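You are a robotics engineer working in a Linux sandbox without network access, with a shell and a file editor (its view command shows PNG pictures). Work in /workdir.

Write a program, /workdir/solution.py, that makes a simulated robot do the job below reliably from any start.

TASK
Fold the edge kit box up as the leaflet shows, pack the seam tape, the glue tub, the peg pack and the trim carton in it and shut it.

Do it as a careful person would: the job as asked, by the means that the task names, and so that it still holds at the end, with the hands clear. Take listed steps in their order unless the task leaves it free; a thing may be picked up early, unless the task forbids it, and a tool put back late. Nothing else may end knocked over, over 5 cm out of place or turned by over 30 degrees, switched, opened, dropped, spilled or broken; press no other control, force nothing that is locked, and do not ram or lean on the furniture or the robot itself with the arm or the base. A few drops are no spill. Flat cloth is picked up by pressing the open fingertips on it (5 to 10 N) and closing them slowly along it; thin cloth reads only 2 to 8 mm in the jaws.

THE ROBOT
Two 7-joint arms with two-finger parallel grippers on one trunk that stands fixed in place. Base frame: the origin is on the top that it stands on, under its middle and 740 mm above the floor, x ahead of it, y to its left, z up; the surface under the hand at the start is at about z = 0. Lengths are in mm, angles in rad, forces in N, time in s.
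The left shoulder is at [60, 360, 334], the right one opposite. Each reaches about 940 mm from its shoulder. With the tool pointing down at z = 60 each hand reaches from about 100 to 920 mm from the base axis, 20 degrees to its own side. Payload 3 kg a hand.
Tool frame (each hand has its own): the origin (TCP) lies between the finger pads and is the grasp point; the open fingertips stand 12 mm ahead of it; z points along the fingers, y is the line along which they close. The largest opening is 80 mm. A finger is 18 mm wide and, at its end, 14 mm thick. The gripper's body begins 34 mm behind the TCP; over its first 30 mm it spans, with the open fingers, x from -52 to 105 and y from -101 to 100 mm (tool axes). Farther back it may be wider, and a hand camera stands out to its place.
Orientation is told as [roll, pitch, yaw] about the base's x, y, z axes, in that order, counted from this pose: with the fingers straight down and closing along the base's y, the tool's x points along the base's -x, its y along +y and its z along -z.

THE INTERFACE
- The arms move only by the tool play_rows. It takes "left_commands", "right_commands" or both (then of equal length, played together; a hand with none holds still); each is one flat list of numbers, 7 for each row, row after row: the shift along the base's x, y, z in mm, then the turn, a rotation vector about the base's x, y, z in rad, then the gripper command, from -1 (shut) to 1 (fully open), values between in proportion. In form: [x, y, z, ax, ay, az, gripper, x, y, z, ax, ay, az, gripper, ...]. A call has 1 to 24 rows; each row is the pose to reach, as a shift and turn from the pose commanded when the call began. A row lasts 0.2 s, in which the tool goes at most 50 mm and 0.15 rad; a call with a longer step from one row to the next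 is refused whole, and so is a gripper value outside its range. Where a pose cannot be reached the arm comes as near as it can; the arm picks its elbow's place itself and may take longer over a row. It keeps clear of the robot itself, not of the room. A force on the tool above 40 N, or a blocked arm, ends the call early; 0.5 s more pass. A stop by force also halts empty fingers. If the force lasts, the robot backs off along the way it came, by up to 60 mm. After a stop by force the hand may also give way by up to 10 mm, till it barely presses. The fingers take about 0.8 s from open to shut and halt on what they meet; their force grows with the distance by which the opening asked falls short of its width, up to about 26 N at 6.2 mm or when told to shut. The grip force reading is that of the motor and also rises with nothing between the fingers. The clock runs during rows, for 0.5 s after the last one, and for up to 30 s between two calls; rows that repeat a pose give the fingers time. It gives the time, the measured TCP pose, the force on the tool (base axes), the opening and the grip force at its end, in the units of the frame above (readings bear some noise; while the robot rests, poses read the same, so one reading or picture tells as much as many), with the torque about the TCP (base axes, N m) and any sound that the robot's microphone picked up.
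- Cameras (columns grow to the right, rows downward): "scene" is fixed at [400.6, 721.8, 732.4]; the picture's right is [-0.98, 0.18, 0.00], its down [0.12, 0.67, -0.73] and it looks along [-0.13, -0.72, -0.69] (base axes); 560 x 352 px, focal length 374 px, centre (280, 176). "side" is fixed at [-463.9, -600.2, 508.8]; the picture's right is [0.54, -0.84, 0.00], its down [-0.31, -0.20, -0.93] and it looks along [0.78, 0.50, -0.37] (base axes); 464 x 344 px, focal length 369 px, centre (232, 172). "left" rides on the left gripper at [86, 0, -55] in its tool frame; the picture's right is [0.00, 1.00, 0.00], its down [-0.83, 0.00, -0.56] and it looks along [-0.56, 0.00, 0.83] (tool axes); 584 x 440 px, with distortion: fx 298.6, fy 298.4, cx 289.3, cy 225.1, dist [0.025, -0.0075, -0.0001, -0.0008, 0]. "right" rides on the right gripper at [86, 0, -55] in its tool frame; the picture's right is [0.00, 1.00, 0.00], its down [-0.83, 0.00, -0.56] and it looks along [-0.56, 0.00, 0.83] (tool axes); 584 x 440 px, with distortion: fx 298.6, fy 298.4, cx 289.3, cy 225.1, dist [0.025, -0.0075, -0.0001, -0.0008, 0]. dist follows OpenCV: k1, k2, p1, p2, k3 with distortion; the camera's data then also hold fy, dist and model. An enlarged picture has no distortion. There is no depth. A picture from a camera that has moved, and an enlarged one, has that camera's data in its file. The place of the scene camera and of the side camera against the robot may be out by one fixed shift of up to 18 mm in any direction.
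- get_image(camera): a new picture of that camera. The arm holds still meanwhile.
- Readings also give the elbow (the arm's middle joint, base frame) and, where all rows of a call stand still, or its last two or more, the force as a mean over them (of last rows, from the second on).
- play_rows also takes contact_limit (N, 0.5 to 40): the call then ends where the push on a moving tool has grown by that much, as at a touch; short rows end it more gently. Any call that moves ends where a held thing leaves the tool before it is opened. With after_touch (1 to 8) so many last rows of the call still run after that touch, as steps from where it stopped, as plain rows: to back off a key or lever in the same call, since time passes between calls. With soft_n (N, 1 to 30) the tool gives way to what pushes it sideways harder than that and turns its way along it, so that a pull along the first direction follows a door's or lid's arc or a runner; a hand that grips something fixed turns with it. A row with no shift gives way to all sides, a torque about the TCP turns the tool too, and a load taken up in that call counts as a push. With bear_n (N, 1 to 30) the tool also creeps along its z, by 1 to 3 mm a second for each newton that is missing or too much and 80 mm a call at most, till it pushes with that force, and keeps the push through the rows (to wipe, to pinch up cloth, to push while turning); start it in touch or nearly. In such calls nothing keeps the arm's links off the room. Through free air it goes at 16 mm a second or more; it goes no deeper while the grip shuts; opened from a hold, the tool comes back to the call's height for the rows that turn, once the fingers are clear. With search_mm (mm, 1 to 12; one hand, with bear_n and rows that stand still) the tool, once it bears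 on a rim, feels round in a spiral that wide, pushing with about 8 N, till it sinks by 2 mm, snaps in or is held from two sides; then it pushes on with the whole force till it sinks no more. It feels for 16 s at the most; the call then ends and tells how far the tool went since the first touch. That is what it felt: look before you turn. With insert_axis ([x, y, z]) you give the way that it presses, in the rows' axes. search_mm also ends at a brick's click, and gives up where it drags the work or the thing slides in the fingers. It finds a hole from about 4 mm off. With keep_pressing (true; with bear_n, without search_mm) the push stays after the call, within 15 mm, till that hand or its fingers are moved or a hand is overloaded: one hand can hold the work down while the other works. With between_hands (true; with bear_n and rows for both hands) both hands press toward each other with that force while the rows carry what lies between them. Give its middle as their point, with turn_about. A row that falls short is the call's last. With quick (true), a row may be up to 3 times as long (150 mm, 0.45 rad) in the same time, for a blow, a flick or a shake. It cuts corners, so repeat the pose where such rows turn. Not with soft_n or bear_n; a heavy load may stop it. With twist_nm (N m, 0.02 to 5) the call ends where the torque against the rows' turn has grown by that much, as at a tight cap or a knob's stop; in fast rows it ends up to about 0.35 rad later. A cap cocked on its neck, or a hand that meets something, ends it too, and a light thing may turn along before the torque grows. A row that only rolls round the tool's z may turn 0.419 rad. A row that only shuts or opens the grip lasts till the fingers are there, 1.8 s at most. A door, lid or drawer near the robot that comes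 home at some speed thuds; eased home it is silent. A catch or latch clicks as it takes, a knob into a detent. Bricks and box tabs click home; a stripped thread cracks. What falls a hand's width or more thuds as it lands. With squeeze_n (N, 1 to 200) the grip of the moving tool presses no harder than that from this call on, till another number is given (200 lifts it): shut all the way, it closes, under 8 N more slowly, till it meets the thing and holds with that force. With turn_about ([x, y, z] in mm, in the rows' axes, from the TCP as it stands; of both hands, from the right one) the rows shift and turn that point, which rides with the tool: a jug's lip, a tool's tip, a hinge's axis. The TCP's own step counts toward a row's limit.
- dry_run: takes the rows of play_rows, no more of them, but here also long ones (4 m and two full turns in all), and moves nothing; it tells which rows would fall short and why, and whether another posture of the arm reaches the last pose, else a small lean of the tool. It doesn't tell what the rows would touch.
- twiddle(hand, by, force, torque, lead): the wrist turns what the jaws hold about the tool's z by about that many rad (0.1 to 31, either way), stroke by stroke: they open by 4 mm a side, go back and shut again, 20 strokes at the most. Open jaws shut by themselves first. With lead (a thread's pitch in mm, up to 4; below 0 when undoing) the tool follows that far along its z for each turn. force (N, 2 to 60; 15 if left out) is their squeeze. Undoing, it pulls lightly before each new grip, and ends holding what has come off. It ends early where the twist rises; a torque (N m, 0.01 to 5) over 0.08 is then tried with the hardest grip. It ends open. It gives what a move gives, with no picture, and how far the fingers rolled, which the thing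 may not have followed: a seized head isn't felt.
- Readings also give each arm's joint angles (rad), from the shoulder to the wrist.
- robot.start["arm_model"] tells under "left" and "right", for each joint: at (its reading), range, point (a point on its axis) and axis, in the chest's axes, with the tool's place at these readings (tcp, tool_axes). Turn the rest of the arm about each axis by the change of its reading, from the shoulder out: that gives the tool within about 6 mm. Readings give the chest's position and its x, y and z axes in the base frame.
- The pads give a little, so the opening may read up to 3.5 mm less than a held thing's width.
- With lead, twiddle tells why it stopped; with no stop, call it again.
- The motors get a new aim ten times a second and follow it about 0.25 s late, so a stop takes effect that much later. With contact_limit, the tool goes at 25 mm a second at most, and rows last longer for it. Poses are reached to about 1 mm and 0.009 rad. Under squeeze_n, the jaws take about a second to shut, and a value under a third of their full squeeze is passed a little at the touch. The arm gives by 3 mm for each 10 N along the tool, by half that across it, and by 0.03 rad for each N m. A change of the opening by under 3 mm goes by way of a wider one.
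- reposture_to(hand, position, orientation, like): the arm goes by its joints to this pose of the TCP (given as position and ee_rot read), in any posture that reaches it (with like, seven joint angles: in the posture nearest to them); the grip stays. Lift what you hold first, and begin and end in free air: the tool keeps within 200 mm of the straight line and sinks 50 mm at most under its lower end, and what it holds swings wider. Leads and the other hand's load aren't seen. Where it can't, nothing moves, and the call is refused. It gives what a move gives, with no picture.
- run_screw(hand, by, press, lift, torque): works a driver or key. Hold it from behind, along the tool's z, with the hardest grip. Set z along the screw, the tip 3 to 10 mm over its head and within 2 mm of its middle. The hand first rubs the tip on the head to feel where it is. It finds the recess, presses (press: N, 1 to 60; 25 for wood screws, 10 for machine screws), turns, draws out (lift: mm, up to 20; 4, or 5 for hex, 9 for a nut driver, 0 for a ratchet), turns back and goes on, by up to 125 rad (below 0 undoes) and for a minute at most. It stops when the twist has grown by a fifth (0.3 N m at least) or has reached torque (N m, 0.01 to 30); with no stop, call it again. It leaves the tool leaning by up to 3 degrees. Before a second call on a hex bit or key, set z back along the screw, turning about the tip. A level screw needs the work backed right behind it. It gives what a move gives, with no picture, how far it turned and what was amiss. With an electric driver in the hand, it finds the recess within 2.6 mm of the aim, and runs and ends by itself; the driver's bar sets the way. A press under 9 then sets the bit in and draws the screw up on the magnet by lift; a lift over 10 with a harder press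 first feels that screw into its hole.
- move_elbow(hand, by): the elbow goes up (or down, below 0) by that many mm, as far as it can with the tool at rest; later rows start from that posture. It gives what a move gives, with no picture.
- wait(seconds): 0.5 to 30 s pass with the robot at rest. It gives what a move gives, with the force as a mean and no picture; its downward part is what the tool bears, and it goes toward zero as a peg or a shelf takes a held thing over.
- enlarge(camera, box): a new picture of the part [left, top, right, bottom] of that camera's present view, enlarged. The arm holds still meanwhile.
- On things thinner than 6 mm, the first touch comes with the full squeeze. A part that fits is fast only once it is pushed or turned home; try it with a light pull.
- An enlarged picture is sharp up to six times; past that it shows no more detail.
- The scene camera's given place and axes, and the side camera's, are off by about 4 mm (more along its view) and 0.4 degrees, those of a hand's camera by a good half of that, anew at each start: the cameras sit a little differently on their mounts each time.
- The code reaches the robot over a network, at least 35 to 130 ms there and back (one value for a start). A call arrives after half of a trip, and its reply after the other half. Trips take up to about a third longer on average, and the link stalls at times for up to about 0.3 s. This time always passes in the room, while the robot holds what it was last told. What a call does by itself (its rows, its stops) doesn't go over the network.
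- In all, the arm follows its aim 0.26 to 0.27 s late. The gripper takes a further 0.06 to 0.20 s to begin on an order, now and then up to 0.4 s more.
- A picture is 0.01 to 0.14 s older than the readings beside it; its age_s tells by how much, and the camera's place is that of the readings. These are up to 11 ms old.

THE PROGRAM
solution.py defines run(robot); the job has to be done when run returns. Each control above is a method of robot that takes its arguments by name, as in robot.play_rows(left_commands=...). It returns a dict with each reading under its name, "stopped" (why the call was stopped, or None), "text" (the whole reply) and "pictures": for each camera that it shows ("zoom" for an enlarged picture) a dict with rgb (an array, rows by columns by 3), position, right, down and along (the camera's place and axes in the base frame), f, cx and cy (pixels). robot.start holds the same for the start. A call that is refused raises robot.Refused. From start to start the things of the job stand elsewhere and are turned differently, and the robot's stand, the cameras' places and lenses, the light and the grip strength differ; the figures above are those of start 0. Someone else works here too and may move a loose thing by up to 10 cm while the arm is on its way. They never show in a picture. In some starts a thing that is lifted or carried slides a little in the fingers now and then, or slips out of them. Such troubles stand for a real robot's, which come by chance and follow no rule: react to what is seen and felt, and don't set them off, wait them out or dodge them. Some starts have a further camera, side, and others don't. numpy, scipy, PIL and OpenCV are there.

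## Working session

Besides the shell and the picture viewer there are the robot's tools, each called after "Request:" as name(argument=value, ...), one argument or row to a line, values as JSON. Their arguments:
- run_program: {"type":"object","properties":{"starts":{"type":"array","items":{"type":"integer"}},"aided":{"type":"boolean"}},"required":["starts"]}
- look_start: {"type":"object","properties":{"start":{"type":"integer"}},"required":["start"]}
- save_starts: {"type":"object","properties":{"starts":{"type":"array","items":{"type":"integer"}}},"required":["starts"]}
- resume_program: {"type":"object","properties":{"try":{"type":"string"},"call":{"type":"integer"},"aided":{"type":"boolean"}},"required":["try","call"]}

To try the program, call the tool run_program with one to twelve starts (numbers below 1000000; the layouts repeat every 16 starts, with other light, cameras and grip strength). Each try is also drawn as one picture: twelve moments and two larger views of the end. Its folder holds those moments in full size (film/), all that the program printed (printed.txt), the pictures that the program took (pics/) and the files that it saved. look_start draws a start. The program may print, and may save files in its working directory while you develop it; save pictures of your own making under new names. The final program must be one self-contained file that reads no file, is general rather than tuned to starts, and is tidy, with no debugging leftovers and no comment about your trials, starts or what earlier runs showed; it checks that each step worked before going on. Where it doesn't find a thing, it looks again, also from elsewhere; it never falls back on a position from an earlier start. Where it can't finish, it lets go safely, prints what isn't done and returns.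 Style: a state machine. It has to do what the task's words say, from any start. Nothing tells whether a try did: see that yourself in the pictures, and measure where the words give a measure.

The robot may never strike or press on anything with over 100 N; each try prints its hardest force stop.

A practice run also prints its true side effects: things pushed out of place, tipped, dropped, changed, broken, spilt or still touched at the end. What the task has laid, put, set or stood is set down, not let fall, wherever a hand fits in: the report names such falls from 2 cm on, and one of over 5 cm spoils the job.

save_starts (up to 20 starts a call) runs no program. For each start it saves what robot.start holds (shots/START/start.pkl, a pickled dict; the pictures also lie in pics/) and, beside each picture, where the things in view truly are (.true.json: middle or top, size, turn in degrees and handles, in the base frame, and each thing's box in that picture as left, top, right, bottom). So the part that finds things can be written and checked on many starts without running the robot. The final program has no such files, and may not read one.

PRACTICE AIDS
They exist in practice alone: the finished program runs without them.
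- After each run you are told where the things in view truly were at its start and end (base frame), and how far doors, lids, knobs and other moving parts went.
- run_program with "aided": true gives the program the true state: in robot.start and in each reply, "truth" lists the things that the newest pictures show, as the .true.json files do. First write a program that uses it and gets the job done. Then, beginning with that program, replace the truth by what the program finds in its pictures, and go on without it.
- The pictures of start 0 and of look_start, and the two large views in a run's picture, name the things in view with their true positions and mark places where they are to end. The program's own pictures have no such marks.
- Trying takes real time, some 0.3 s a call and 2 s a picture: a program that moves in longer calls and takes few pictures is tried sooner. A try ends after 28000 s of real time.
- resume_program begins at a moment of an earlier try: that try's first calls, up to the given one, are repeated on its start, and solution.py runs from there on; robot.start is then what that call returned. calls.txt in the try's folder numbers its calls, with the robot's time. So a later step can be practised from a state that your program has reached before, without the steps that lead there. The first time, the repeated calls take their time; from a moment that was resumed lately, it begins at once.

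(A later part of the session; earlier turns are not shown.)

```bash
cd /workdir; ls; wc -l base.py steps.py armsim.py
```

```text
L.sh
armsim.py
base.py
e.py
kin.py
lib_img.py
mk.sh
pics
plan.py
runs
shots
solution.py
start0
steps.py
tmp
  183 base.py
  114 steps.py
   28 armsim.py
  325 total
```

```bash
cd /workdir; cat base.py
```

```text
import numpy as np, math, json, time
from scipy.spatial.transform import Rotation as Rot
np.set_printoptions(precision=1,suppress=True,linewidth=200)
R0=np.diag([-1.,1.,-1.])
HANDS=('left','right')
LOG=open('log.txt','w')
def log(*a): print(*a,file=LOG,flush=True)
def rot_of(rpy): return Rot.from_euler('xyz',rpy).as_matrix()@R0
def rv(v): return Rot.from_rotvec(v).as_matrix()
def Rz(a): return rv([0,0,a])
def Ry(a): return rv([0,a,0])
def Rx(a): return rv([a,0,0])
D=math.radians
def cosd(a): return math.cos(D(a))
def sind(a): return math.sin(D(a))
STRICT=[True]
class B:
    def __init__(s,robot):
        s.r=robot; s.last=dict(robot.start); s.p={}; s.R={}; s.g={}; s.n=0
        for h in HANDS:
            s.sync(h); s.g[h]=min(1,max(-1,robot.start[h+'_grip_width']/40-1))
            if s.g[h]<-0.9: s.g[h]=-1
    def sync(s,h):
        s.p[h]=np.array(s.last[h+'_position'],float); s.R[h]=rot_of(s.last[h+'_ee_rot'])
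    def pos(s,h): return np.array(s.last[h+'_position'],float)
    def rot(s,h): return rot_of(s.last[h+'_ee_rot'])
    def force(s,h): return np.array(s.last.get(h+'_mean force',s.last[h+'_force']),float)
    def dense(s,h,wps,step,ang):
        K=[(s.p[h],s.R[h],s.g[h])]
        for w in wps: K.append((np.array(w[0],float),w[1],w[2] if len(w)>2 else K[-1][2]))
        A=[Rot.from_matrix(b[1]@a[1].T).as_rotvec() for a,b in zip(K,K[1:])]
        L=[max(np.linalg.norm(b[0]-a[0])/step,np.linalg.norm(w)/ang,1.0 if np.linalg.norm(b[0]-a[0])+np.linalg.norm(w)<1e-6 else 0) for a,b,w in zip(K,K[1:],A)]
        C=np.r_[0,np.cumsum(L)]; T=C[-1]; ts=[]; t=0; v=0; v0=min(1,5/step)
        while t<T-1e-6:
            v=min(1,v+max(v0,0.34),max(v0,0.4*(T-t))); t=min(T,t+v); ts.append(t)
        out=[]
        for t in ts:
            i=min(len(L)-1,max(0,int(np.searchsorted(C,t-1e-9)-1))); u=(t-C[i])/max(L[i],1e-9)
            out.append((K[i][0]+(K[i+1][0]-K[i][0])*u,rv(A[i]*u)@K[i][1],K[i+1][2]))
        return out
    def rows(s,h,ws):
        return [float(x) for p,R,g in ws for x in list(p-s.p[h])+list(Rot.from_matrix(R@s.R[h].T).as_rotvec())+[g]]
    def play(s,step=35,ang=0.12,left=None,right=None,**kw):
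        P={h:s.dense(h,w,step,ang) for h,w in(('left',left),('right',right)) if w is not None}
        n=max(len(v) for v in P.values())
        for h in P: P[h]+=[P[h][-1]]*(n-len(P[h]))
        for i in range(0,n,24):
            s.last=s.r.play_rows(**{h+'_commands':s.rows(h,P[h][i:i+24]) for h in P},**kw); s.n+=1
            for h in P: s.p[h],s.R[h],s.g[h]=P[h][i:i+24][-1]
            short='out of reach' in s.last['text']
            if s.last['stopped'] or 'bear_n' in kw or short:
                for h in P: s.sync(h)
            t=s.last['text']; extra=[l for l in t.split('\n') if not l.startswith(('left_','right_','clock','chest','left joints','right joints','stops so'))]
            extra=[l[:200] for l in extra if 'as much as was asked' not in l]
            if extra: log('   NOTE',extra)
            if short and STRICT[0]: raise RuntimeError('reach')
            if s.last['stopped'] or short: break
        for h in P:
            if np.linalg.norm(s.force(h))<2.5 and np.linalg.norm(s.pos(h)-s.p[h])>2.5: log('   resync',h,s.pos(h)-s.p[h]); s.sync(h)
        return s.last
    def posture(s,h,p,R,swing=-1):
        sg=1 if h=='right' else -1; a=sg*math.atan2(p[1]+360*sg,p[0]-60)+0.25*swing
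        q7=a-sg*math.atan2(-R[1,0],-R[0,0])-1.3*swing; q7=(q7+3.9)%(2*math.pi)-3.9
        t=s.last['clock']
        s.last=s.r.reposture_to(hand=h,position=[float(v) for v in p],orientation=[float(v) for v in Rot.from_matrix(R@R0).as_euler('xyz')],like=[a,0.35,0,2.55,1.3*swing,0.1,float(np.clip(q7,-3.5,2))]); s.n+=1
        s.sync(h); log('   posture',h,s.last[h+'_joint angles'],s.last[h+'_elbow'],round(s.last['clock']-t,1),s.pos(h)-p)
    def move(s,h,p,R=None,g=None,**kw):
        return s.play(**{h:[(p,s.R[h] if R is None else R,s.g[h] if g is None else g)]},**kw)
    def still(s,h,n=3,g=None,**kw):
        return s.play(step=1,**{h:[(s.p[h],s.R[h],s.g[h] if g is None else g)]*n},**kw)
    def fix(s,h,p,R):
        for _ in range(2):
            e=p-s.pos(h); E=R@s.rot(h).T
            if np.linalg.norm(e)<0.25: break
            s.move(h,s.p[h]+e,E@s.R[h],step=2)
        s.p[h]=np.array(p); s.R[h]=R
def angles(r):
    t=r.get('truth') or []
    o={x['name'][13:].replace('right','R').replace('left','L').replace(' ',''):x['now'] for x in t if 'now' in x}
    b=[x for x in t if x['name']=='edge kit box']
    return ' '.join(f'{k}={v:.1f}' for k,v in sorted(o.items()) if abs(v)>0.5)+(f" | box {b[0]['centre'][0]:.0f},{b[0]['centre'][1]:.0f} {b[0]['yaw']:.0f}"+(f" t{b[0]['tilt']}" if b[0]['tilt'] else '') if b else '')
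class Box:
    def __init__(s,r):
        b=[x for x in r['truth'] if x['name']=='edge kit box'][0]
        s.o=np.array([b['centre'][0],b['centre'][1],0.]); s.yaw=D(b['yaw']); s.Q=Rz(s.yaw)
    def P(s,x,y,z): return s.o+s.Q@np.array([x,y,z],float)
    def loc(s,p): return s.Q.T@(p-s.o)
    def R(s,yaw=0,lean=0,toward=0):
        t=D(toward); return s.Q@rv(np.array([-math.sin(t),math.cos(t),0])*D(lean))@Rz(D(yaw))@R0
    def tip(s,x,y,z,R): return (s.P(x,y,z)-12*R[:,2],R)
def look(b,cam,box=None):
    r=b.r.get_image(camera=cam) if box is None else b.r.enlarge(camera=cam,box=box)
    b.n+=1; b.last['truth']=r['truth']; return r
def zoom_at(b,cam,P,half):
    pic=b.r.start['pictures'][cam]
    d=np.array(P)-pic['position']; z=d@pic['along']
    u=pic['cx']+pic['f']*(d@pic['right'])/z; v=pic['cy']+pic['f']*(d@pic['down'])/z
    h=half*pic['f']/z
    return look(b,cam,[int(u-h*1.5),int(v-h),int(u+h*1.5),int(v+h)])
def report(b,X,tag):
    f=lambda v:'('+','.join(f'{x:.1f}' for x in v)+')'
    log(b.n,tag,*[h[0].upper()+f(X.loc(b.pos(h)+12*b.rot(h)[:,2]))+' F'+f(X.Q.T@b.force(h)) for h in('right','left')],'|',angles(b.last))
def ang(b,name):
    for x in b.last.get('truth') or []:
        if x['name']=='edge kit box '+name: return x['now']
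    return float('nan')
# ---------- geometry
def mir(P): return [(-x,y) for x,y in P][::-1]
_E=[(89.5,78.5),(134,78.5),(134,114),(124,134),(89.5,134)]
_W=[(81.5,135),(95,140),(106,150),(115,163),(121.5,180),(121.5,260),(81.5,277)]
def rect(x0,x1,y0,y1): return [(x0,y0),(x1,y0),(x1,y1),(x0,y1)]
PAN={'base':(None,None,None,rect(-86.5,86.5,-81.5,81.5)),
 'right side':('base',(86.5,0),(1,0),rect(86.5,135.5,-78.5,78.5)),'left side':('base',(-86.5,0),(-1,0),rect(-135.5,-86.5,-78.5,78.5)),
 'right back ear':('right side',(0,78.5),(0,1),_E),'left back ear':('left side',(0,78.5),(0,1),mir(_E)),
 'right front ear':('right side',(0,-78.5),(0,-1),[(x,-y) for x,y in _E]),'left front ear':('left side',(0,-78.5),(0,-1),[(-x,-y) for x,y in _E]),
 'front wall':('base',(0,-81.5),(0,-1),rect(-87,87,-130.5,-81.5)),'wall top':('front wall',(0,-130.5),(0,-1),rect(-84,84,-137.4,-130.5)),
 'inner wall':('wall top',(0,-137.4),(0,-1),[(-81,-184),(81,-184),(83,-137.4),(-83,-137.4)]),
 'back wall':('base',(0,81.5),(0,1),rect(-86.5,86.5,81.5,130.5)),'lid':('back wall',(0,130.5),(0,1),rect(-81.5,81.5,130.5,283.4)),
 'right lid wing':('lid',(81.5,0),(1,0),_W),'left lid wing':('lid',(-81.5,0),(-1,0),mir(_W)),
 'lid flap':('lid',(0,283.4),(0,1),[(-77,283.4),(77,283.4),(65,323.4),(-65,323.4)])}
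def frames(A):
    T={'base':(np.eye(3),np.zeros(3))}
    for n,(par,h,u,_) in PAN.items():
        if par:
            h=np.array([*h,1.5]); Q=rv(np.array([u[1],-u[0],0])*D(A.get(n,0))); R,t=T[par]; T[n]=(R@Q,t+R@(h-Q@h))
    return T
def outline(n,step=5):
    P=np.array(PAN[n][3],float); o=[]
    for a,b in zip(P,np.roll(P,-1,0)):
        k=max(1,int(np.linalg.norm(b-a)/step)); o+=[a+(b-a)*i/k for i in range(k)]
    return np.c_[np.array(o),np.full(len(o),1.5)]
OUT={n:outline(n) for n in PAN}
HB={'body':((0,0,-67),(20,102,33)),'mid':((0,0,-72),(31,55,28)),'small':((-40,0,-61),(12,18,19)),'cam':((90,0,-62),(15,18,18)),'brk':((50,0,-76),(30,8,12))}
def hand_sdf(P,p,R):
    L=(P-p)@R; o={}
    for n,(c,h) in HB.items():
        q=np.abs(L-c)-h; o[n]=(np.linalg.norm(np.maximum(q,0),axis=1)+np.minimum(q.max(1),0)).min()
    o['wrist']=(np.linalg.norm(L-np.c_[np.zeros((len(L),2)),np.clip(L[:,2],-225,-135)],axis=1)-46).min()
    n=min(o,key=o.get); return o[n],n
def _hp():
    o=[]
    for c,h in HB.values():
        g=[np.linspace(-v,v,max(2,int(v/6)+1)) for v in h]; G=np.array(np.meshgrid(*g)).reshape(3,-1).T
        o.append(G[(np.abs(np.abs(G)-h)<1e-6).sum(1)>=2]+c)
    o.append([(46*math.cos(a),46*math.sin(a),z) for a in np.arange(0,6.28,0.4) for z in range(-260,-100,25)])
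    return np.vstack(o)
HP=_hp()
KNOWN={}
def remember(r):
    for x in r.get('truth') or []:
        if 'now' in x: KNOWN[x['name'][13:]]=x['now']
def clearance(b,X):
    remember(b.last); T=frames(KNOWN); s=''
    H={h:(b.pos(h),b.rot(h)) for h in HANDS}
    for h,o in(HANDS,HANDS[::-1]):
        d,n=hand_sdf(HP@H[o][1].T+H[o][0],*H[h])
        if d<12: s+=f' !{h}.{n}-hand {d:.0f}'
        for pn in PAN:
            d,n=hand_sdf((OUT[pn]@T[pn][0].T+T[pn][1])@X.Q.T+X.o,*H[h])
            if d<4: s+=f' !{h[0]}.{n}-{pn} {d-1.5:.0f}'
    return s
def short(A):
    ab=lambda n:''.join(w[0] for w in n.split()).upper() if n not in('lid',) else 'LID'
    return ' '.join(f'{ab(k)}={v:.0f}' for k,v in A.items() if abs(v)>1.5)
T00=time.time()
def rep(b,X,tag,hs=HANDS):
    f=lambda v:'('+','.join(f'{x:.1f}' for x in v)+')'
    c=clearance(b,X); bx=[x for x in b.last.get('truth') or [] if x['name']=='edge kit box']
    log(f'{b.n} t{b.last["clock"]:.0f}/{time.time()-T00:.0f}',tag,*[h[0].upper()+f(X.loc(b.pos(h)+12*b.rot(h)[:,2]))+' F'+f(X.Q.T@b.force(h)) for h in hs],'|',short({k:KNOWN[k] for k in PAN if k in KNOWN}),
        f"| {bx[0]['centre'][0]:.0f},{bx[0]['centre'][1]:.0f},{bx[0]['yaw']:.0f}"+(f" t{bx[0]['tilt']}" if bx[0]['tilt'] else '') if bx else '',c,f"q5 {b.last['left_joint angles'][4]:.1f},{b.last['right_joint angles'][4]:.1f} el {np.linalg.norm(np.subtract(b.last['left_elbow'],b.last['right_elbow'])):.0f}")
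def true_box(r):
    remember(r); X=Box(r); T=frames(KNOWN); a=[];w=[]
    C={'right side':(111,0),'left side':(-111,0),'front wall':(0,-106),'back wall':(0,106),'lid':(0,207),'wall top':(0,-134),'lid flap':(0,303.4)}
    for x in r['truth']:
        n=x['name'][13:]
        if x['name']=='edge kit box': a.append((0,0)); w.append(x['centre'][:2])
        elif n in C: a.append((T[n][0]@[*C[n],1.5]+T[n][1])[:2]); w.append(x['centre'][:2])
    if len(a)>2:
        a=np.array(a,float); w=np.array(w,float); a0=a-a.mean(0); w0=w-w.mean(0)
        X.yaw=math.atan2((a0[:,0]*w0[:,1]-a0[:,1]*w0[:,0]).sum(),(a0*w0).sum()); X.Q=Rz(X.yaw); X.o=np.r_[w.mean(0),0]-X.Q@np.r_[a.mean(0),0]
    return X
def wait(b,t): b.last=b.r.wait(seconds=t); b.n+=1
DOWN=[0,0,-1]
```

```bash
cd /workdir; cat steps.py; cat armsim.py; tail -40 runs/038_start1/solution.py
```

```text
class Fail(Exception): pass
def hold(b,X,h,x,y,R,z=3,F=25,high=110):
    b.play(**{h:[X.tip(x,y,high,R)+(-1,),X.tip(x,y,z+10,R)]})
    b.move(h,*X.tip(x,y,z-8,R),contact_limit=3,step=2)
    b.still(h,4,bear_n=F,keep_pressing=True,insert_axis=DOWN); rep(b,X,'hold',[h])
def up(b,h,z):
    b.sync(h); b.move(h,[*b.p[h][:2],z],step=20)
class Crease:
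    """frame on a hinge: u outward, v along, z up"""
    def __init__(s,X,x,y,deg,cam_in,w,m=1):
        s.o=X.P(x,y,0); s.Q=X.Q@Rz(D(deg)); s.base=R0 if cam_in else Rz(math.pi)@R0; s.m=m; s.g=w/40-1
        s.half=w/2+12.3; s.ax=[float(v) for v in -s.Q[:,0]]
    def corner(s,k): return s.base.T@np.array([-8.5,k*s.m*s.half,-12])
    def pose(s,k,p,yaw=0,roll=0,lean=0):
        R=s.Q@Rz(D(yaw*s.m))@Rx(D(roll*s.m))@Ry(D(lean))@s.base
        return (s.o+s.Q@np.array(p,float)-R@s.corner(k),R,s.g)
    def where(s,b,h,k): return s.Q.T@(b.pos(h)+b.rot(h)@s.corner(k)-s.o)
def lift(b,X,h,C,L,plan,F0=8,high=110):
    v=C.m*C.half; ya=math.degrees(2.7/C.half); ro=math.degrees(2.3/C.half); kw=dict(insert_axis=C.ax)
    b.play(**{h:[C.pose(1,[L+6,v,high],ya),C.pose(1,[L+6,v,7],ya)]})
    P=C.pose(1,[L+4,v,1.0],ya,-0.5); b.move(h,*P,step=1.5); b.fix(h,*P[:2])
    b.move(h,b.p[h]-10*C.Q[:,0],step=0.8,contact_limit=2.5)
    b.still(h,5,bear_n=F0,**kw); a=C.where(b,h,1); rep(b,X,f'edge {a}',[h])
    a=a+[0,0,4.5]
    b.play(**{h:[C.pose(1,a,ya,ro-0.5),C.pose(1,a,0,ro-0.5)]},step=1,ang=0.016*52/C.half,bear_n=F0,**kw)
    a=C.where(b,h,-1); th=math.degrees(4.5/L)
    b.move(h,*C.pose(-1,a,-ya,ro-0.5),step=1,ang=0.018*52/C.half,bear_n=F0,**kw); a0=C.where(b,h,-1); rep(b,X,f'handover {a0}',[h])
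    for t,F,st in plan:
        n=4; pts=[b.p[h]+C.Q@[L*(cosd(u)-cosd(th)),0,L*(sind(u)-sind(th))] for u in np.linspace(th,t,n+1)[1:]]; th=t
        b.play(**{h:[(p,b.R[h]) for p in pts]},step=st,bear_n=F,**kw); a=C.where(b,h,-1); rep(b,X,f'lift {t} {a}',[h])
        if b.force(h)@C.Q[:,0]<1.2: raise Fail('lift')
    return a0[0]-L
def fold_pose(C,L,t,du,d=10,lean_max=20):
    lam=float(np.clip((t-60)/78*lean_max,0,lean_max))
    if t<=90+lam: p=np.array([L*cosd(t)+1.5*sind(t)-d*sind(lam),0,1.5+L*sind(t)-1.5*cosd(t)-d*cosd(lam)])
    else: p=np.array([(L-d)*cosd(t)+1.5*sind(t),0,1.5+(L-d)*sind(t)-1.5*cosd(t)])
    return C.pose(0,p+[du,0,0],lean=lam)
def side(b,X,s):
    RH=X.R(0,10,120) if s>0 else X.R(-180,15,50)
    C=Crease(X,86.5*s,-20,0 if s>0 else 180,True,80,m=s)
    b.play(left=[X.tip(-45*s,45,70,RH)+(-1,)],right=[C.pose(0,[60,0,70])])
    hold(b,X,'left',-45*s,45,RH,high=30)
    du=lift(b,X,'right',C,49,((14,11,1.3),(35,12,2)),high=30)
    b.play(right=[fold_pose(C,49,t,du,d=min(10,5+(t-45)/8),lean_max=22) for t in range(45,141,5)],step=5); wait(b,6); rep(b,X,'over')
    b.play(right=[fold_pose(C,49,t,du,lean_max=22) for t in range(135,59,-15)],step=8); rep(b,X,'let go',['right'])
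    b.sync('left'); b.play(**{h:[([*b.p[h][:2],120],b.R[h])] for h in HANDS},step=20)
def put(X,p,R,c): return (X.P(*p)-R@np.array(c,float),R)
def ear_pose(X,sx,sy,f,off=0,w=45,z=30):
    e=np.array([-sx*sind(f),sy*cosd(f)]); n=np.array([sx*cosd(f),sy*sind(f)])
    r=np.interp(f,[0,60,90,90.01,130],[40,44,48,35.7,40])
    c=np.array([86.5*sx,78.5*sy])+r*e+(1.5+off)*n
    R=X.R(-90*sy,np.interp(f,[0,100],[0,20]),90*sy)
    if sx<0: R=Ry(D(np.interp(f,[0,70],[8,0])))@R
    return put(X,(*c,z),R,(-8.5,sx*sy*(w/2+(12.3 if f>90 else 0)),12))+(w/40-1,)
def ear(b,X,sx,sy,top,G=None):
    h,o=('right','left') if sy<0 else ('left','right'); y=-25*sy
    RH=lambda X:X.R(90*sy,15,-90*sy); P=ear_pose(G or X,sx,sy,0,20)
    b.play(**{h:[(P[0]+[0,0,55],)+P[1:]],o:[X.tip(90*sx,y,80,RH(X))+(0,)]})
    b.play(**{o:[X.tip(90*sx,y,24,RH(X))]},step=20)
    b.play(**{o:[X.tip(86.5*sx,y,24,RH(X))+(-1,)]*5},squeeze_n=200); rep(b,X,f'pinch {b.last[o+"_grip_width"]}')
    if G:
        X=G; b.play(**{o:[X.tip(86.5*sx,y,24.5,RH(X))]},step=10,ang=0.04); rep(b,X,'carried')
    b.play(**{h:[P]},step=20)
    b.play(**{h:[ear_pose(X,sx,sy,f) for f in np.linspace(0,top,29)]},step=6); rep(b,X,f'ear')
    wait(b,4)
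    b.play(**{h:[ear_pose(X,sx,sy,f) for f in np.linspace(top,60,8)]},step=10); rep(b,X,'back')
    b.still(o,3,g=0)
    b.play(**{k:[(b.p[k]+[0,0,55],b.R[k])] for k in HANDS},step=20); rep(b,X,'let go')
def roll_pt(f,r):
    return np.array([-81.5+7*sind(f/2)+r*sind(f)-1.5*cosd(f),50.5+7*cosd(f/2)+r*cosd(f)+1.5*sind(f)])
def front(b,X):
    h='right'; RH=X.R(-180,15,90); C=Crease(X,0,-81.5,-90,False,80,m=1); L=105.5
    b.play(left=[X.tip(35,52,95,RH)+(-1,)],right=[C.pose(0,[L+8,0,70])])
    hold(b,X,'left',35,52,RH,high=30,z=6)
    du=lift(b,X,h,C,L,((8,7,1.5),(19,6,2.2),(30,4.5,2.5)),high=30)
    P=[]
    for t in range(35,91,5):
        k=float(np.clip((t-45)/45,0,1)); R=X.R(90*(1-k),8*k,-90); d=np.interp(t,[30,55],[5,13])
        reach=8.5*cosd(90*k)+6.15*sind(90*k)
        P.append(put(X,(-46,-81.5-du-(L-1)*cosd(t)-1.5*sind(t)-reach,1.5+(L-1)*sind(t)-d),R,(0,46.15,12)))
    for q in(P[:3],P[3:8],P[8:]):
        b.play(right=q,step=8); rep(b,X,'rise')
    R=X.R(0,8,-90); lead=lambda f,r:put(X,(-46,*(roll_pt(f,r)-[du,0])),R,(0,52.3,12))
    for fs in((10,20,30),(40,50,60),(70,80,88)):
        b.play(right=[lead(f,33) for f in fs],step=4); rep(b,X,f'roll {fs[-1]}')
def tuck(b,X):
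    h='right'; b.sync('left'); b.play(left=[(b.p['left']+[0,0,15],b.R['left']),(b.p['left']+X.Q@[0,50,90],b.R['left']),(b.p['left']+X.Q@[0,120,150],b.R['left'])],step=20); rep(b,X,'holder off')
    pad=lambda y,z,w,l:put(X,(-46,y,z),X.R(0,l,-90),(0,w/2,12))+(w/40-1,)
    b.play(right=[pad(-55+5*u,56-3*u,80-44*u,8*(1-u)) for u in np.linspace(0,1,9)[1:]],step=1.5); rep(b,X,'narrow')
    b.play(right=[pad(-48,40,36,0)],step=2.5); rep(b,X,'down')
    b.play(right=[pad(-48,24,36,0)],step=2.5); rep(b,X,'down')
    b.play(right=[pad(-84+w,24,w,0) for w in(32,28,24,20,16)],step=1); rep(b,X,f'close {b.last["right_grip_width"]} {b.last["right_finger_force"]}')
    b.still(h,6,g=-1,squeeze_n=200); rep(b,X,f'shut {b.last["right_grip_width"]} {b.last["right_finger_force"]}')
    b.still(h,4,g=-0.3); rep(b,X,'open')
def edge_pose(X,x,y,z,R):
    return (X.P(x,y,z)-R@np.array([-8.5,0,12]),R)
def mkbox(x,y,d):
    X=Box.__new__(Box); X.o=np.array([x,y,0.]); X.yaw=D(d); X.Q=Rz(X.yaw); return X
def drag(b,X,G,lean=35,ys=-75.2):
    h='right'; R=X.R(90,lean,90)
    b.play(right=[edge_pose(X,0,ys,50,R)+(1,),edge_pose(X,0,ys,8,R)],step=25); b.fix(h,*edge_pose(X,0,ys,8,R))
    b.move(h,*edge_pose(X,0,ys,-3,R),contact_limit=3,step=1)
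    b.still(h,3,bear_n=4,insert_axis=DOWN)
    b.still(h,4,g=-1,squeeze_n=15)
    e=X.loc(b.pos(h)+b.rot(h)@[-8.5,0,12]); log('slot grip',e,b.force(h),b.last['right_grip_width'])
    b.move(h,b.p[h]+[0,0,3],step=2)
    b.move(h,*edge_pose(G,e[0],e[1],e[2]+3,G.R(90,lean,90)),step=10,ang=0.04); rep(b,G,'moved',[h]); log(b.last['right_grip_width'])
    b.move(h,b.p[h]-[0,0,2],step=2); b.still(h,3,g=1); up(b,h,120)
def safe(f):
    def run(robot):
        b=B(robot)
        try: f(b)
        except (Fail,RuntimeError) as e: log('FAILED',e)
    return run
import numpy as np, math
from scipy.spatial.transform import Rotation as Rot
from kin import ARM
def track(h,q,p,R,W=np.ones(7),lam=1e-4,sub=1):
    A_=ARM[h]; lo=A_.rng[:,0]; hi=A_.rng[:,1]; q=q.copy()
    for k in range(30):
        x,Q,P,A=A_.fk(q); e=np.r_[(p-x)/1000,0.3*Rot.from_matrix(R@Q.T).as_rotvec()]
        if np.linalg.norm(e)<1e-4: break
        J=np.vstack([np.cross(A,x-P).T/1000,0.3*A.T]); w=W.copy()
        for _ in range(3):
            dq=w*(J.T@np.linalg.solve((J*w)@J.T+lam*np.eye(6),e)); bad=((q+dq<lo)|(q+dq>hi))&(w>0)
            if not bad.any(): break
            w[bad]=0
        dq*=min(1,0.1/np.abs(dq).max()); q=np.clip(q+dq,lo,hi)
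    return q,np.linalg.norm(e)*1000
def capsules(h,q):
    x,R,P,A=ARM[h].fk(q); S=P[1]; E=P[3]; u=A[2]*np.sign(A[2]@(E-S))
    Wc=P[5]+A[5]*((P[4]-P[5])@A[5]); f=A[4]*np.sign(A[4]@(Wc-E)); sd=A[5]*SIDE[h]; z=R[:,2]
    F=x-207*z
    return {'up':(S,S+230*u,62),'elbow':(E-55*A[3],E+55*A[3],60),'fore':(Wc-320*f,Wc-210*f,60),'bulge':(Wc-200*f+70*sd,Wc+85*sd,42),
     'l6':(Wc-20*sd,Wc+60*sd,52),'l67':(Wc,F,48),'l7':(F-50*z,x-125*z,45),'hand':(x-67*z-70*R[:,1],x-67*z+70*R[:,1],31),'cam':(x-62*z+90*R[:,0],x-76*z,15)}
SIDE={'left':1,'right':1}
def segd(a,b,c,d):
    t=np.linspace(0,1,9)[:,None]; p=a+(b-a)*t; v=d-c; s=np.clip((p-c)@v/(v@v),0,1)[:,None]
    return np.linalg.norm(p-c-s*v,axis=1).min()
def gap(ql,qr,skip=('hand','cam')):
    L=capsules('left',ql); R=capsules('right',qr)
    return min((segd(*a[:2],*b[:2])-a[2]-b[2],n,m) for n,a in L.items() for m,b in R.items() if not(n in skip and m in skip))
def edge_pose(X,x,y,z,R):
    return (X.P(x,y,z)-R@np.array([-8.5,0,12]),R)
def mkbox(x,y,d):
    X=Box.__new__(Box); X.o=np.array([x,y,0.]); X.yaw=D(d); X.Q=Rz(X.yaw); return X
def drag(b,X,G,lean=35,ys=-75.2):
    h='right'; R=X.R(90,lean,90)
    b.play(right=[edge_pose(X,0,ys,50,R)+(1,),edge_pose(X,0,ys,8,R)],step=25); b.fix(h,*edge_pose(X,0,ys,8,R))
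    b.move(h,*edge_pose(X,0,ys,-3,R),contact_limit=3,step=1)
    b.still(h,3,bear_n=4,insert_axis=DOWN)
    b.still(h,4,g=-1,squeeze_n=15)
    e=X.loc(b.pos(h)+b.rot(h)@[-8.5,0,12]); log('slot grip',e,b.force(h),b.last['right_grip_width'])
    b.move(h,b.p[h]+[0,0,3],step=2)
    b.move(h,*edge_pose(G,e[0],e[1],e[2]+3,G.R(90,lean,90)),step=10,ang=0.04); rep(b,G,'moved',[h]); log(b.last['right_grip_width'])
    b.move(h,b.p[h]-[0,0,2],step=2); b.still(h,3,g=1); up(b,h,120)
def safe(f):
    def run(robot):
        b=B(robot)
        try: f(b)
        except (Fail,RuntimeError) as e: log('FAILED',e)
    return run
@safe
def run(b):
    X=true_box(b.last); h='right'
    R=X.R(90,30,90)
    b.play(left=[([400,200,300],R0,1)],right=[edge_pose(X,0,-75.5,120,R)+(1,)])
    look(b,'right'); X=true_box(b.last)
    drag(b,X,mkbox(275,-48,0))
    look(b,'right'); X=true_box(b.last)
    b.play(left=[(X.P(65,170,200),X.R(-90),-1),(X.P(65,110,150),X.R(-179),-1)],right=[(X.P(30,-100,140),X.R(100),1),(X.P(-100,-40,130),X.R(179),1)],ang=0.14)
    side(b,X,-1); X=true_box(b.last)
    b.play(left=[(X.P(30,140,130),X.R(-90),-1),(X.P(-45,90,130),X.R(0),-1)],right=[(X.P(30,-110,130),X.R(90),1),(X.P(140,-80,130),X.R(0),1)],ang=0.14)
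    look(b,'right'); X=true_box(b.last)
    side(b,X,1)
    b.play(left=[(X.P(30,110,130),X.R(-90),-1)],right=[(X.P(90,-140,130),X.R(90),1)],ang=0.14)
    look(b,'right'); X=true_box(b.last); ear(b,X,1,-1,140,mkbox(275,-52,12))
    X=true_box(b.last); ear(b,X,-1,-1,140,mkbox(295,-20,27))
    X=true_box(b.last)
    b.play(left=[(X.P(0,60,100),X.R(-90,10,90),-1)],right=[(X.P(0,-190,130),X.R(90),1)],ang=0.14); look(b,'right'); rep(b,X,'end')
    X=true_box(b.last); front(b,X)
    X=true_box(b.last); tuck(b,X)
```

```bash
cd /workdir; cat kin.py; cat lib_img.py; ls tmp | head -60; cat runs/039_start1/log.txt | tail -20; ls runs | tail -8
```

```text
import numpy as np, pickle, math
from scipy.spatial.transform import Rotation as Rot
def rod(k,a):
    K=np.array([[0,-k[2],k[1]],[k[2],0,-k[0]],[-k[1],k[0],0]])
    return np.eye(3)+math.sin(a)*K+(1-math.cos(a))*K@K
class Arm:
    def __init__(s,start,h):
        m=start['arm_model'][h]; c=np.array([0,0,334.])
        s.at=np.array(m['at']); s.rng=np.array(m['range']); s.pt=np.array(m['point'])+c
        s.ax=np.array(m['axis']); s.ax/=np.linalg.norm(s.ax,axis=1)[:,None]
        s.tcp=np.array(m['tcp'])+c; s.Rt=np.array(m['tool_axes']).T
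    def fk(s,q):
        R=np.eye(3); t=np.zeros(3); P=[];A=[];Ts=[]
        for i in range(7):
            P.append(R@s.pt[i]+t); A.append(R@s.ax[i])
            Q=rod(s.ax[i],q[i]-s.at[i]); t=t+R@(s.pt[i]-Q@s.pt[i]); R=R@Q; Ts.append((R,t))
        return R@s.tcp+t,R@s.Rt,np.array(P),np.array(A)
    def ik(s,p,R,q,margin=0.03,it=60,qref=None):
        q=q.copy(); lo=s.rng[:,0]+margin; hi=s.rng[:,1]-margin; mid=(lo+hi)/2
        for k in range(it):
            x,Q,P,A=s.fk(q)
            e=np.r_[(p-x)/300,Rot.from_matrix(R@Q.T).as_rotvec()]
            n=np.linalg.norm(e)
            if n<1e-3 and k>5: break
            if n>0.4: e*=0.4/n
            J=np.vstack([np.cross(A,x-P).T/300,A.T])
            w=np.ones(7)
            for _ in range(3):
                Jw=J*w; Ji=(Jw.T@np.linalg.inv(Jw@Jw.T+1e-4*np.eye(6)))*w[:,None]
                u=(q-mid)/(hi-mid); g=-0.05*u**5 if qref is None else 0.2*(qref-q)
                dq=Ji@e+(np.eye(7)-Ji@J)@(g*w)
                bad=((q+dq<lo)|(q+dq>hi))&(w>0)
                if not bad.any(): break
                w[bad]=0
            q=np.clip(q+dq,lo,hi)
        x,Q,P,A=s.fk(q)
        return q,np.linalg.norm(p-x)+300*np.linalg.norm(Rot.from_matrix(R@Q.T).as_rotvec())
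S=pickle.load(open('/workdir/shots/0/start.pkl','rb'))
ARM={h:Arm(S,h) for h in('left','right')}
import json, numpy as np, cv2, glob
from PIL import Image
def load(path):
    c=json.load(open(path[:-4]+'.json'))
    for k in('position','right','down','along'): c[k]=np.array(c[k],float)
    c['rgb']=np.array(Image.open(path).convert('RGB'))
    return c
def project(c,P):
    d=np.asarray(P,float)-c['position']
    z=d@c['along']; x=d@c['right']/z; y=d@c['down']/z
    if 'dist' in c and c['dist'] is not None:
        k1,k2,p1,p2,k3=c['dist']; r2=x*x+y*y; g=1+k1*r2+k2*r2*r2+k3*r2**3
        x,y=x*g+2*p1*x*y+p2*(r2+2*x*x), y*g+p1*(r2+2*y*y)+2*p2*x*y
    return np.stack([c['cx']+c['f']*x,c['cy']+c.get('fy',c['f'])*y],-1),z
def ortho(c,o,yaw,xr,yr,res,z=3.):
    """top view, box frame: columns = +x, rows = -y"""
    xs=np.arange(xr[0],xr[1],res); ys=np.arange(yr[1],yr[0],-res)
    X,Y=np.meshgrid(xs,ys); cs,sn=np.cos(yaw),np.sin(yaw)
    P=np.stack([o[0]+cs*X-sn*Y,o[1]+sn*X+cs*Y,np.full_like(X,z)],-1)
    uv,zz=project(c,P); uv=uv.astype(np.float32)-0.5
    im=cv2.remap(c['rgb'],uv[...,0],uv[...,1],cv2.INTER_CUBIC,borderValue=0)
    h,w=c['rgb'].shape[:2]
    ok=(uv[...,0]>=1)&(uv[...,0]<w-2)&(uv[...,1]>=1)&(uv[...,1]<h-2)&(zz>0)
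    return im,ok
def plane_view(c,o,ex,ey,xr,yr,res,grid=10):
    xs=np.arange(xr[0],xr[1],res); ys=np.arange(yr[1],yr[0],-res)
    X,Y=np.meshgrid(xs,ys)
    P=np.array(o,float)+X[...,None]*np.array(ex,float)+Y[...,None]*np.array(ey,float)
    uv,zz=project(c,P); uv=uv.astype(np.float32)-0.5
    im=cv2.remap(c['rgb'],uv[...,0],uv[...,1],cv2.INTER_CUBIC,borderValue=0).copy()
    ov=im.copy()
    for x in range(int(np.ceil(xr[0]/grid))*grid,int(xr[1]),grid):
        u=int((x-xr[0])/res); cv2.line(ov,(u,0),(u,im.shape[0]),(255,0,0)); 
    for y in range(int(np.ceil(yr[0]/grid))*grid,int(yr[1]),grid):
        v=int((yr[1]-y)/res); cv2.line(ov,(0,v),(im.shape[1],v),(255,0,0))
    im=cv2.addWeighted(im,0.75,ov,0.25,0)
    for x in range(int(np.ceil(xr[0]/grid))*grid,int(xr[1]),grid): cv2.putText(im,str(x),(int((x-xr[0])/res)-8,10),0,0.33,(255,255,0))
    for y in range(int(np.ceil(yr[0]/grid))*grid,int(yr[1]),grid): cv2.putText(im,str(y),(0,int((yr[1]-y)/res)+3),0,0.33,(255,255,0))
    return im
a.png
hand.png
leaf.png
log.txt
ortho.png
p1.py
scenes0.png
scenes1.png
sides.png
t.py
v.py
left [1.244, 0.459, -0.003, 2.494, 1.747, -0.044, -1.614] [126.6, 155.6, 579.0] [276.1  23.8  16.2]
right [-1.274, -0.466, 2.051, 2.724, 1.215, 0.422, -2.351] [79.1, -169.3, 598.1] [ 378.1 -182.6   63. ]
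[0, 5, 0] right hand would fall short: row 1 (row 1: the arm would meet the other arm; short by 5.0 mm and 0.0 rad; another posture of the arm reaches the last pose)
[0, 20, 10] right hand would fall short: row 1 (row 1: the arm would meet the other arm; short by 22.0 mm and 0.0 rad; another posture of the arm reaches the last pose)
[0, 60, 40] right hand would fall short: row 1 (row 1: the arm would meet the other arm; short by 72.0 mm and 0.0 rad; another posture of the arm reaches the last pose)
[0, 100, 50] right hand would fall short: row 1 (row 1: the arm would meet the other arm; short by 112.0 mm and 0.0 rad; another posture of the arm reaches the last pose)
clock: 207.0
left_position: [276.1, 23.8, 16.2]
left_ee_rot: [0.019, -0.185, -1.107]
left_force: [0.6, 1.7, 23.7]
left_still pressing with: 25
left_ft_torque: [0.37, -0.21, -0.07]
left_grip_width: 0.0
left [1.244, 0.459, -0.003, 2.494, 1.749, -0.044, -1.614] [126.6, 155.6, 579.0] [276.1  23.8  16.2]
right [-1.274, -0.466, 2.051, 2.724, 1.216, 0.422, -2.351] [79.1, -169.3, 598.1] [ 378.2 -182.6   62.9]
[0, 5, 0] right hand would fall short: row 1 (row 1: the arm would meet the other arm; short by 5.0 mm and 0.0 rad; another posture of the arm reaches the last pose)
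[0, 20, 10] right hand would fall short: row 1 (row 1: the arm would meet the other arm; short by 22.0 mm and 0.0 rad; another posture of the arm reaches the last pose)
[0, 60, 40] right hand would fall short: row 1 (row 1: the arm would meet the other arm; short by 72.0 mm and 0.0 rad; another posture of the arm reaches the last pose)
[0, 100, 50] right hand would fall short: row 1 (row 1: the arm would meet the other arm; short by 112.0 mm and 0.0 rad; another posture of the arm reaches the last pose)
035_start1
036_start1
037_start1
038_start1
039_start1
040_start1
041_start1
042_start1
```

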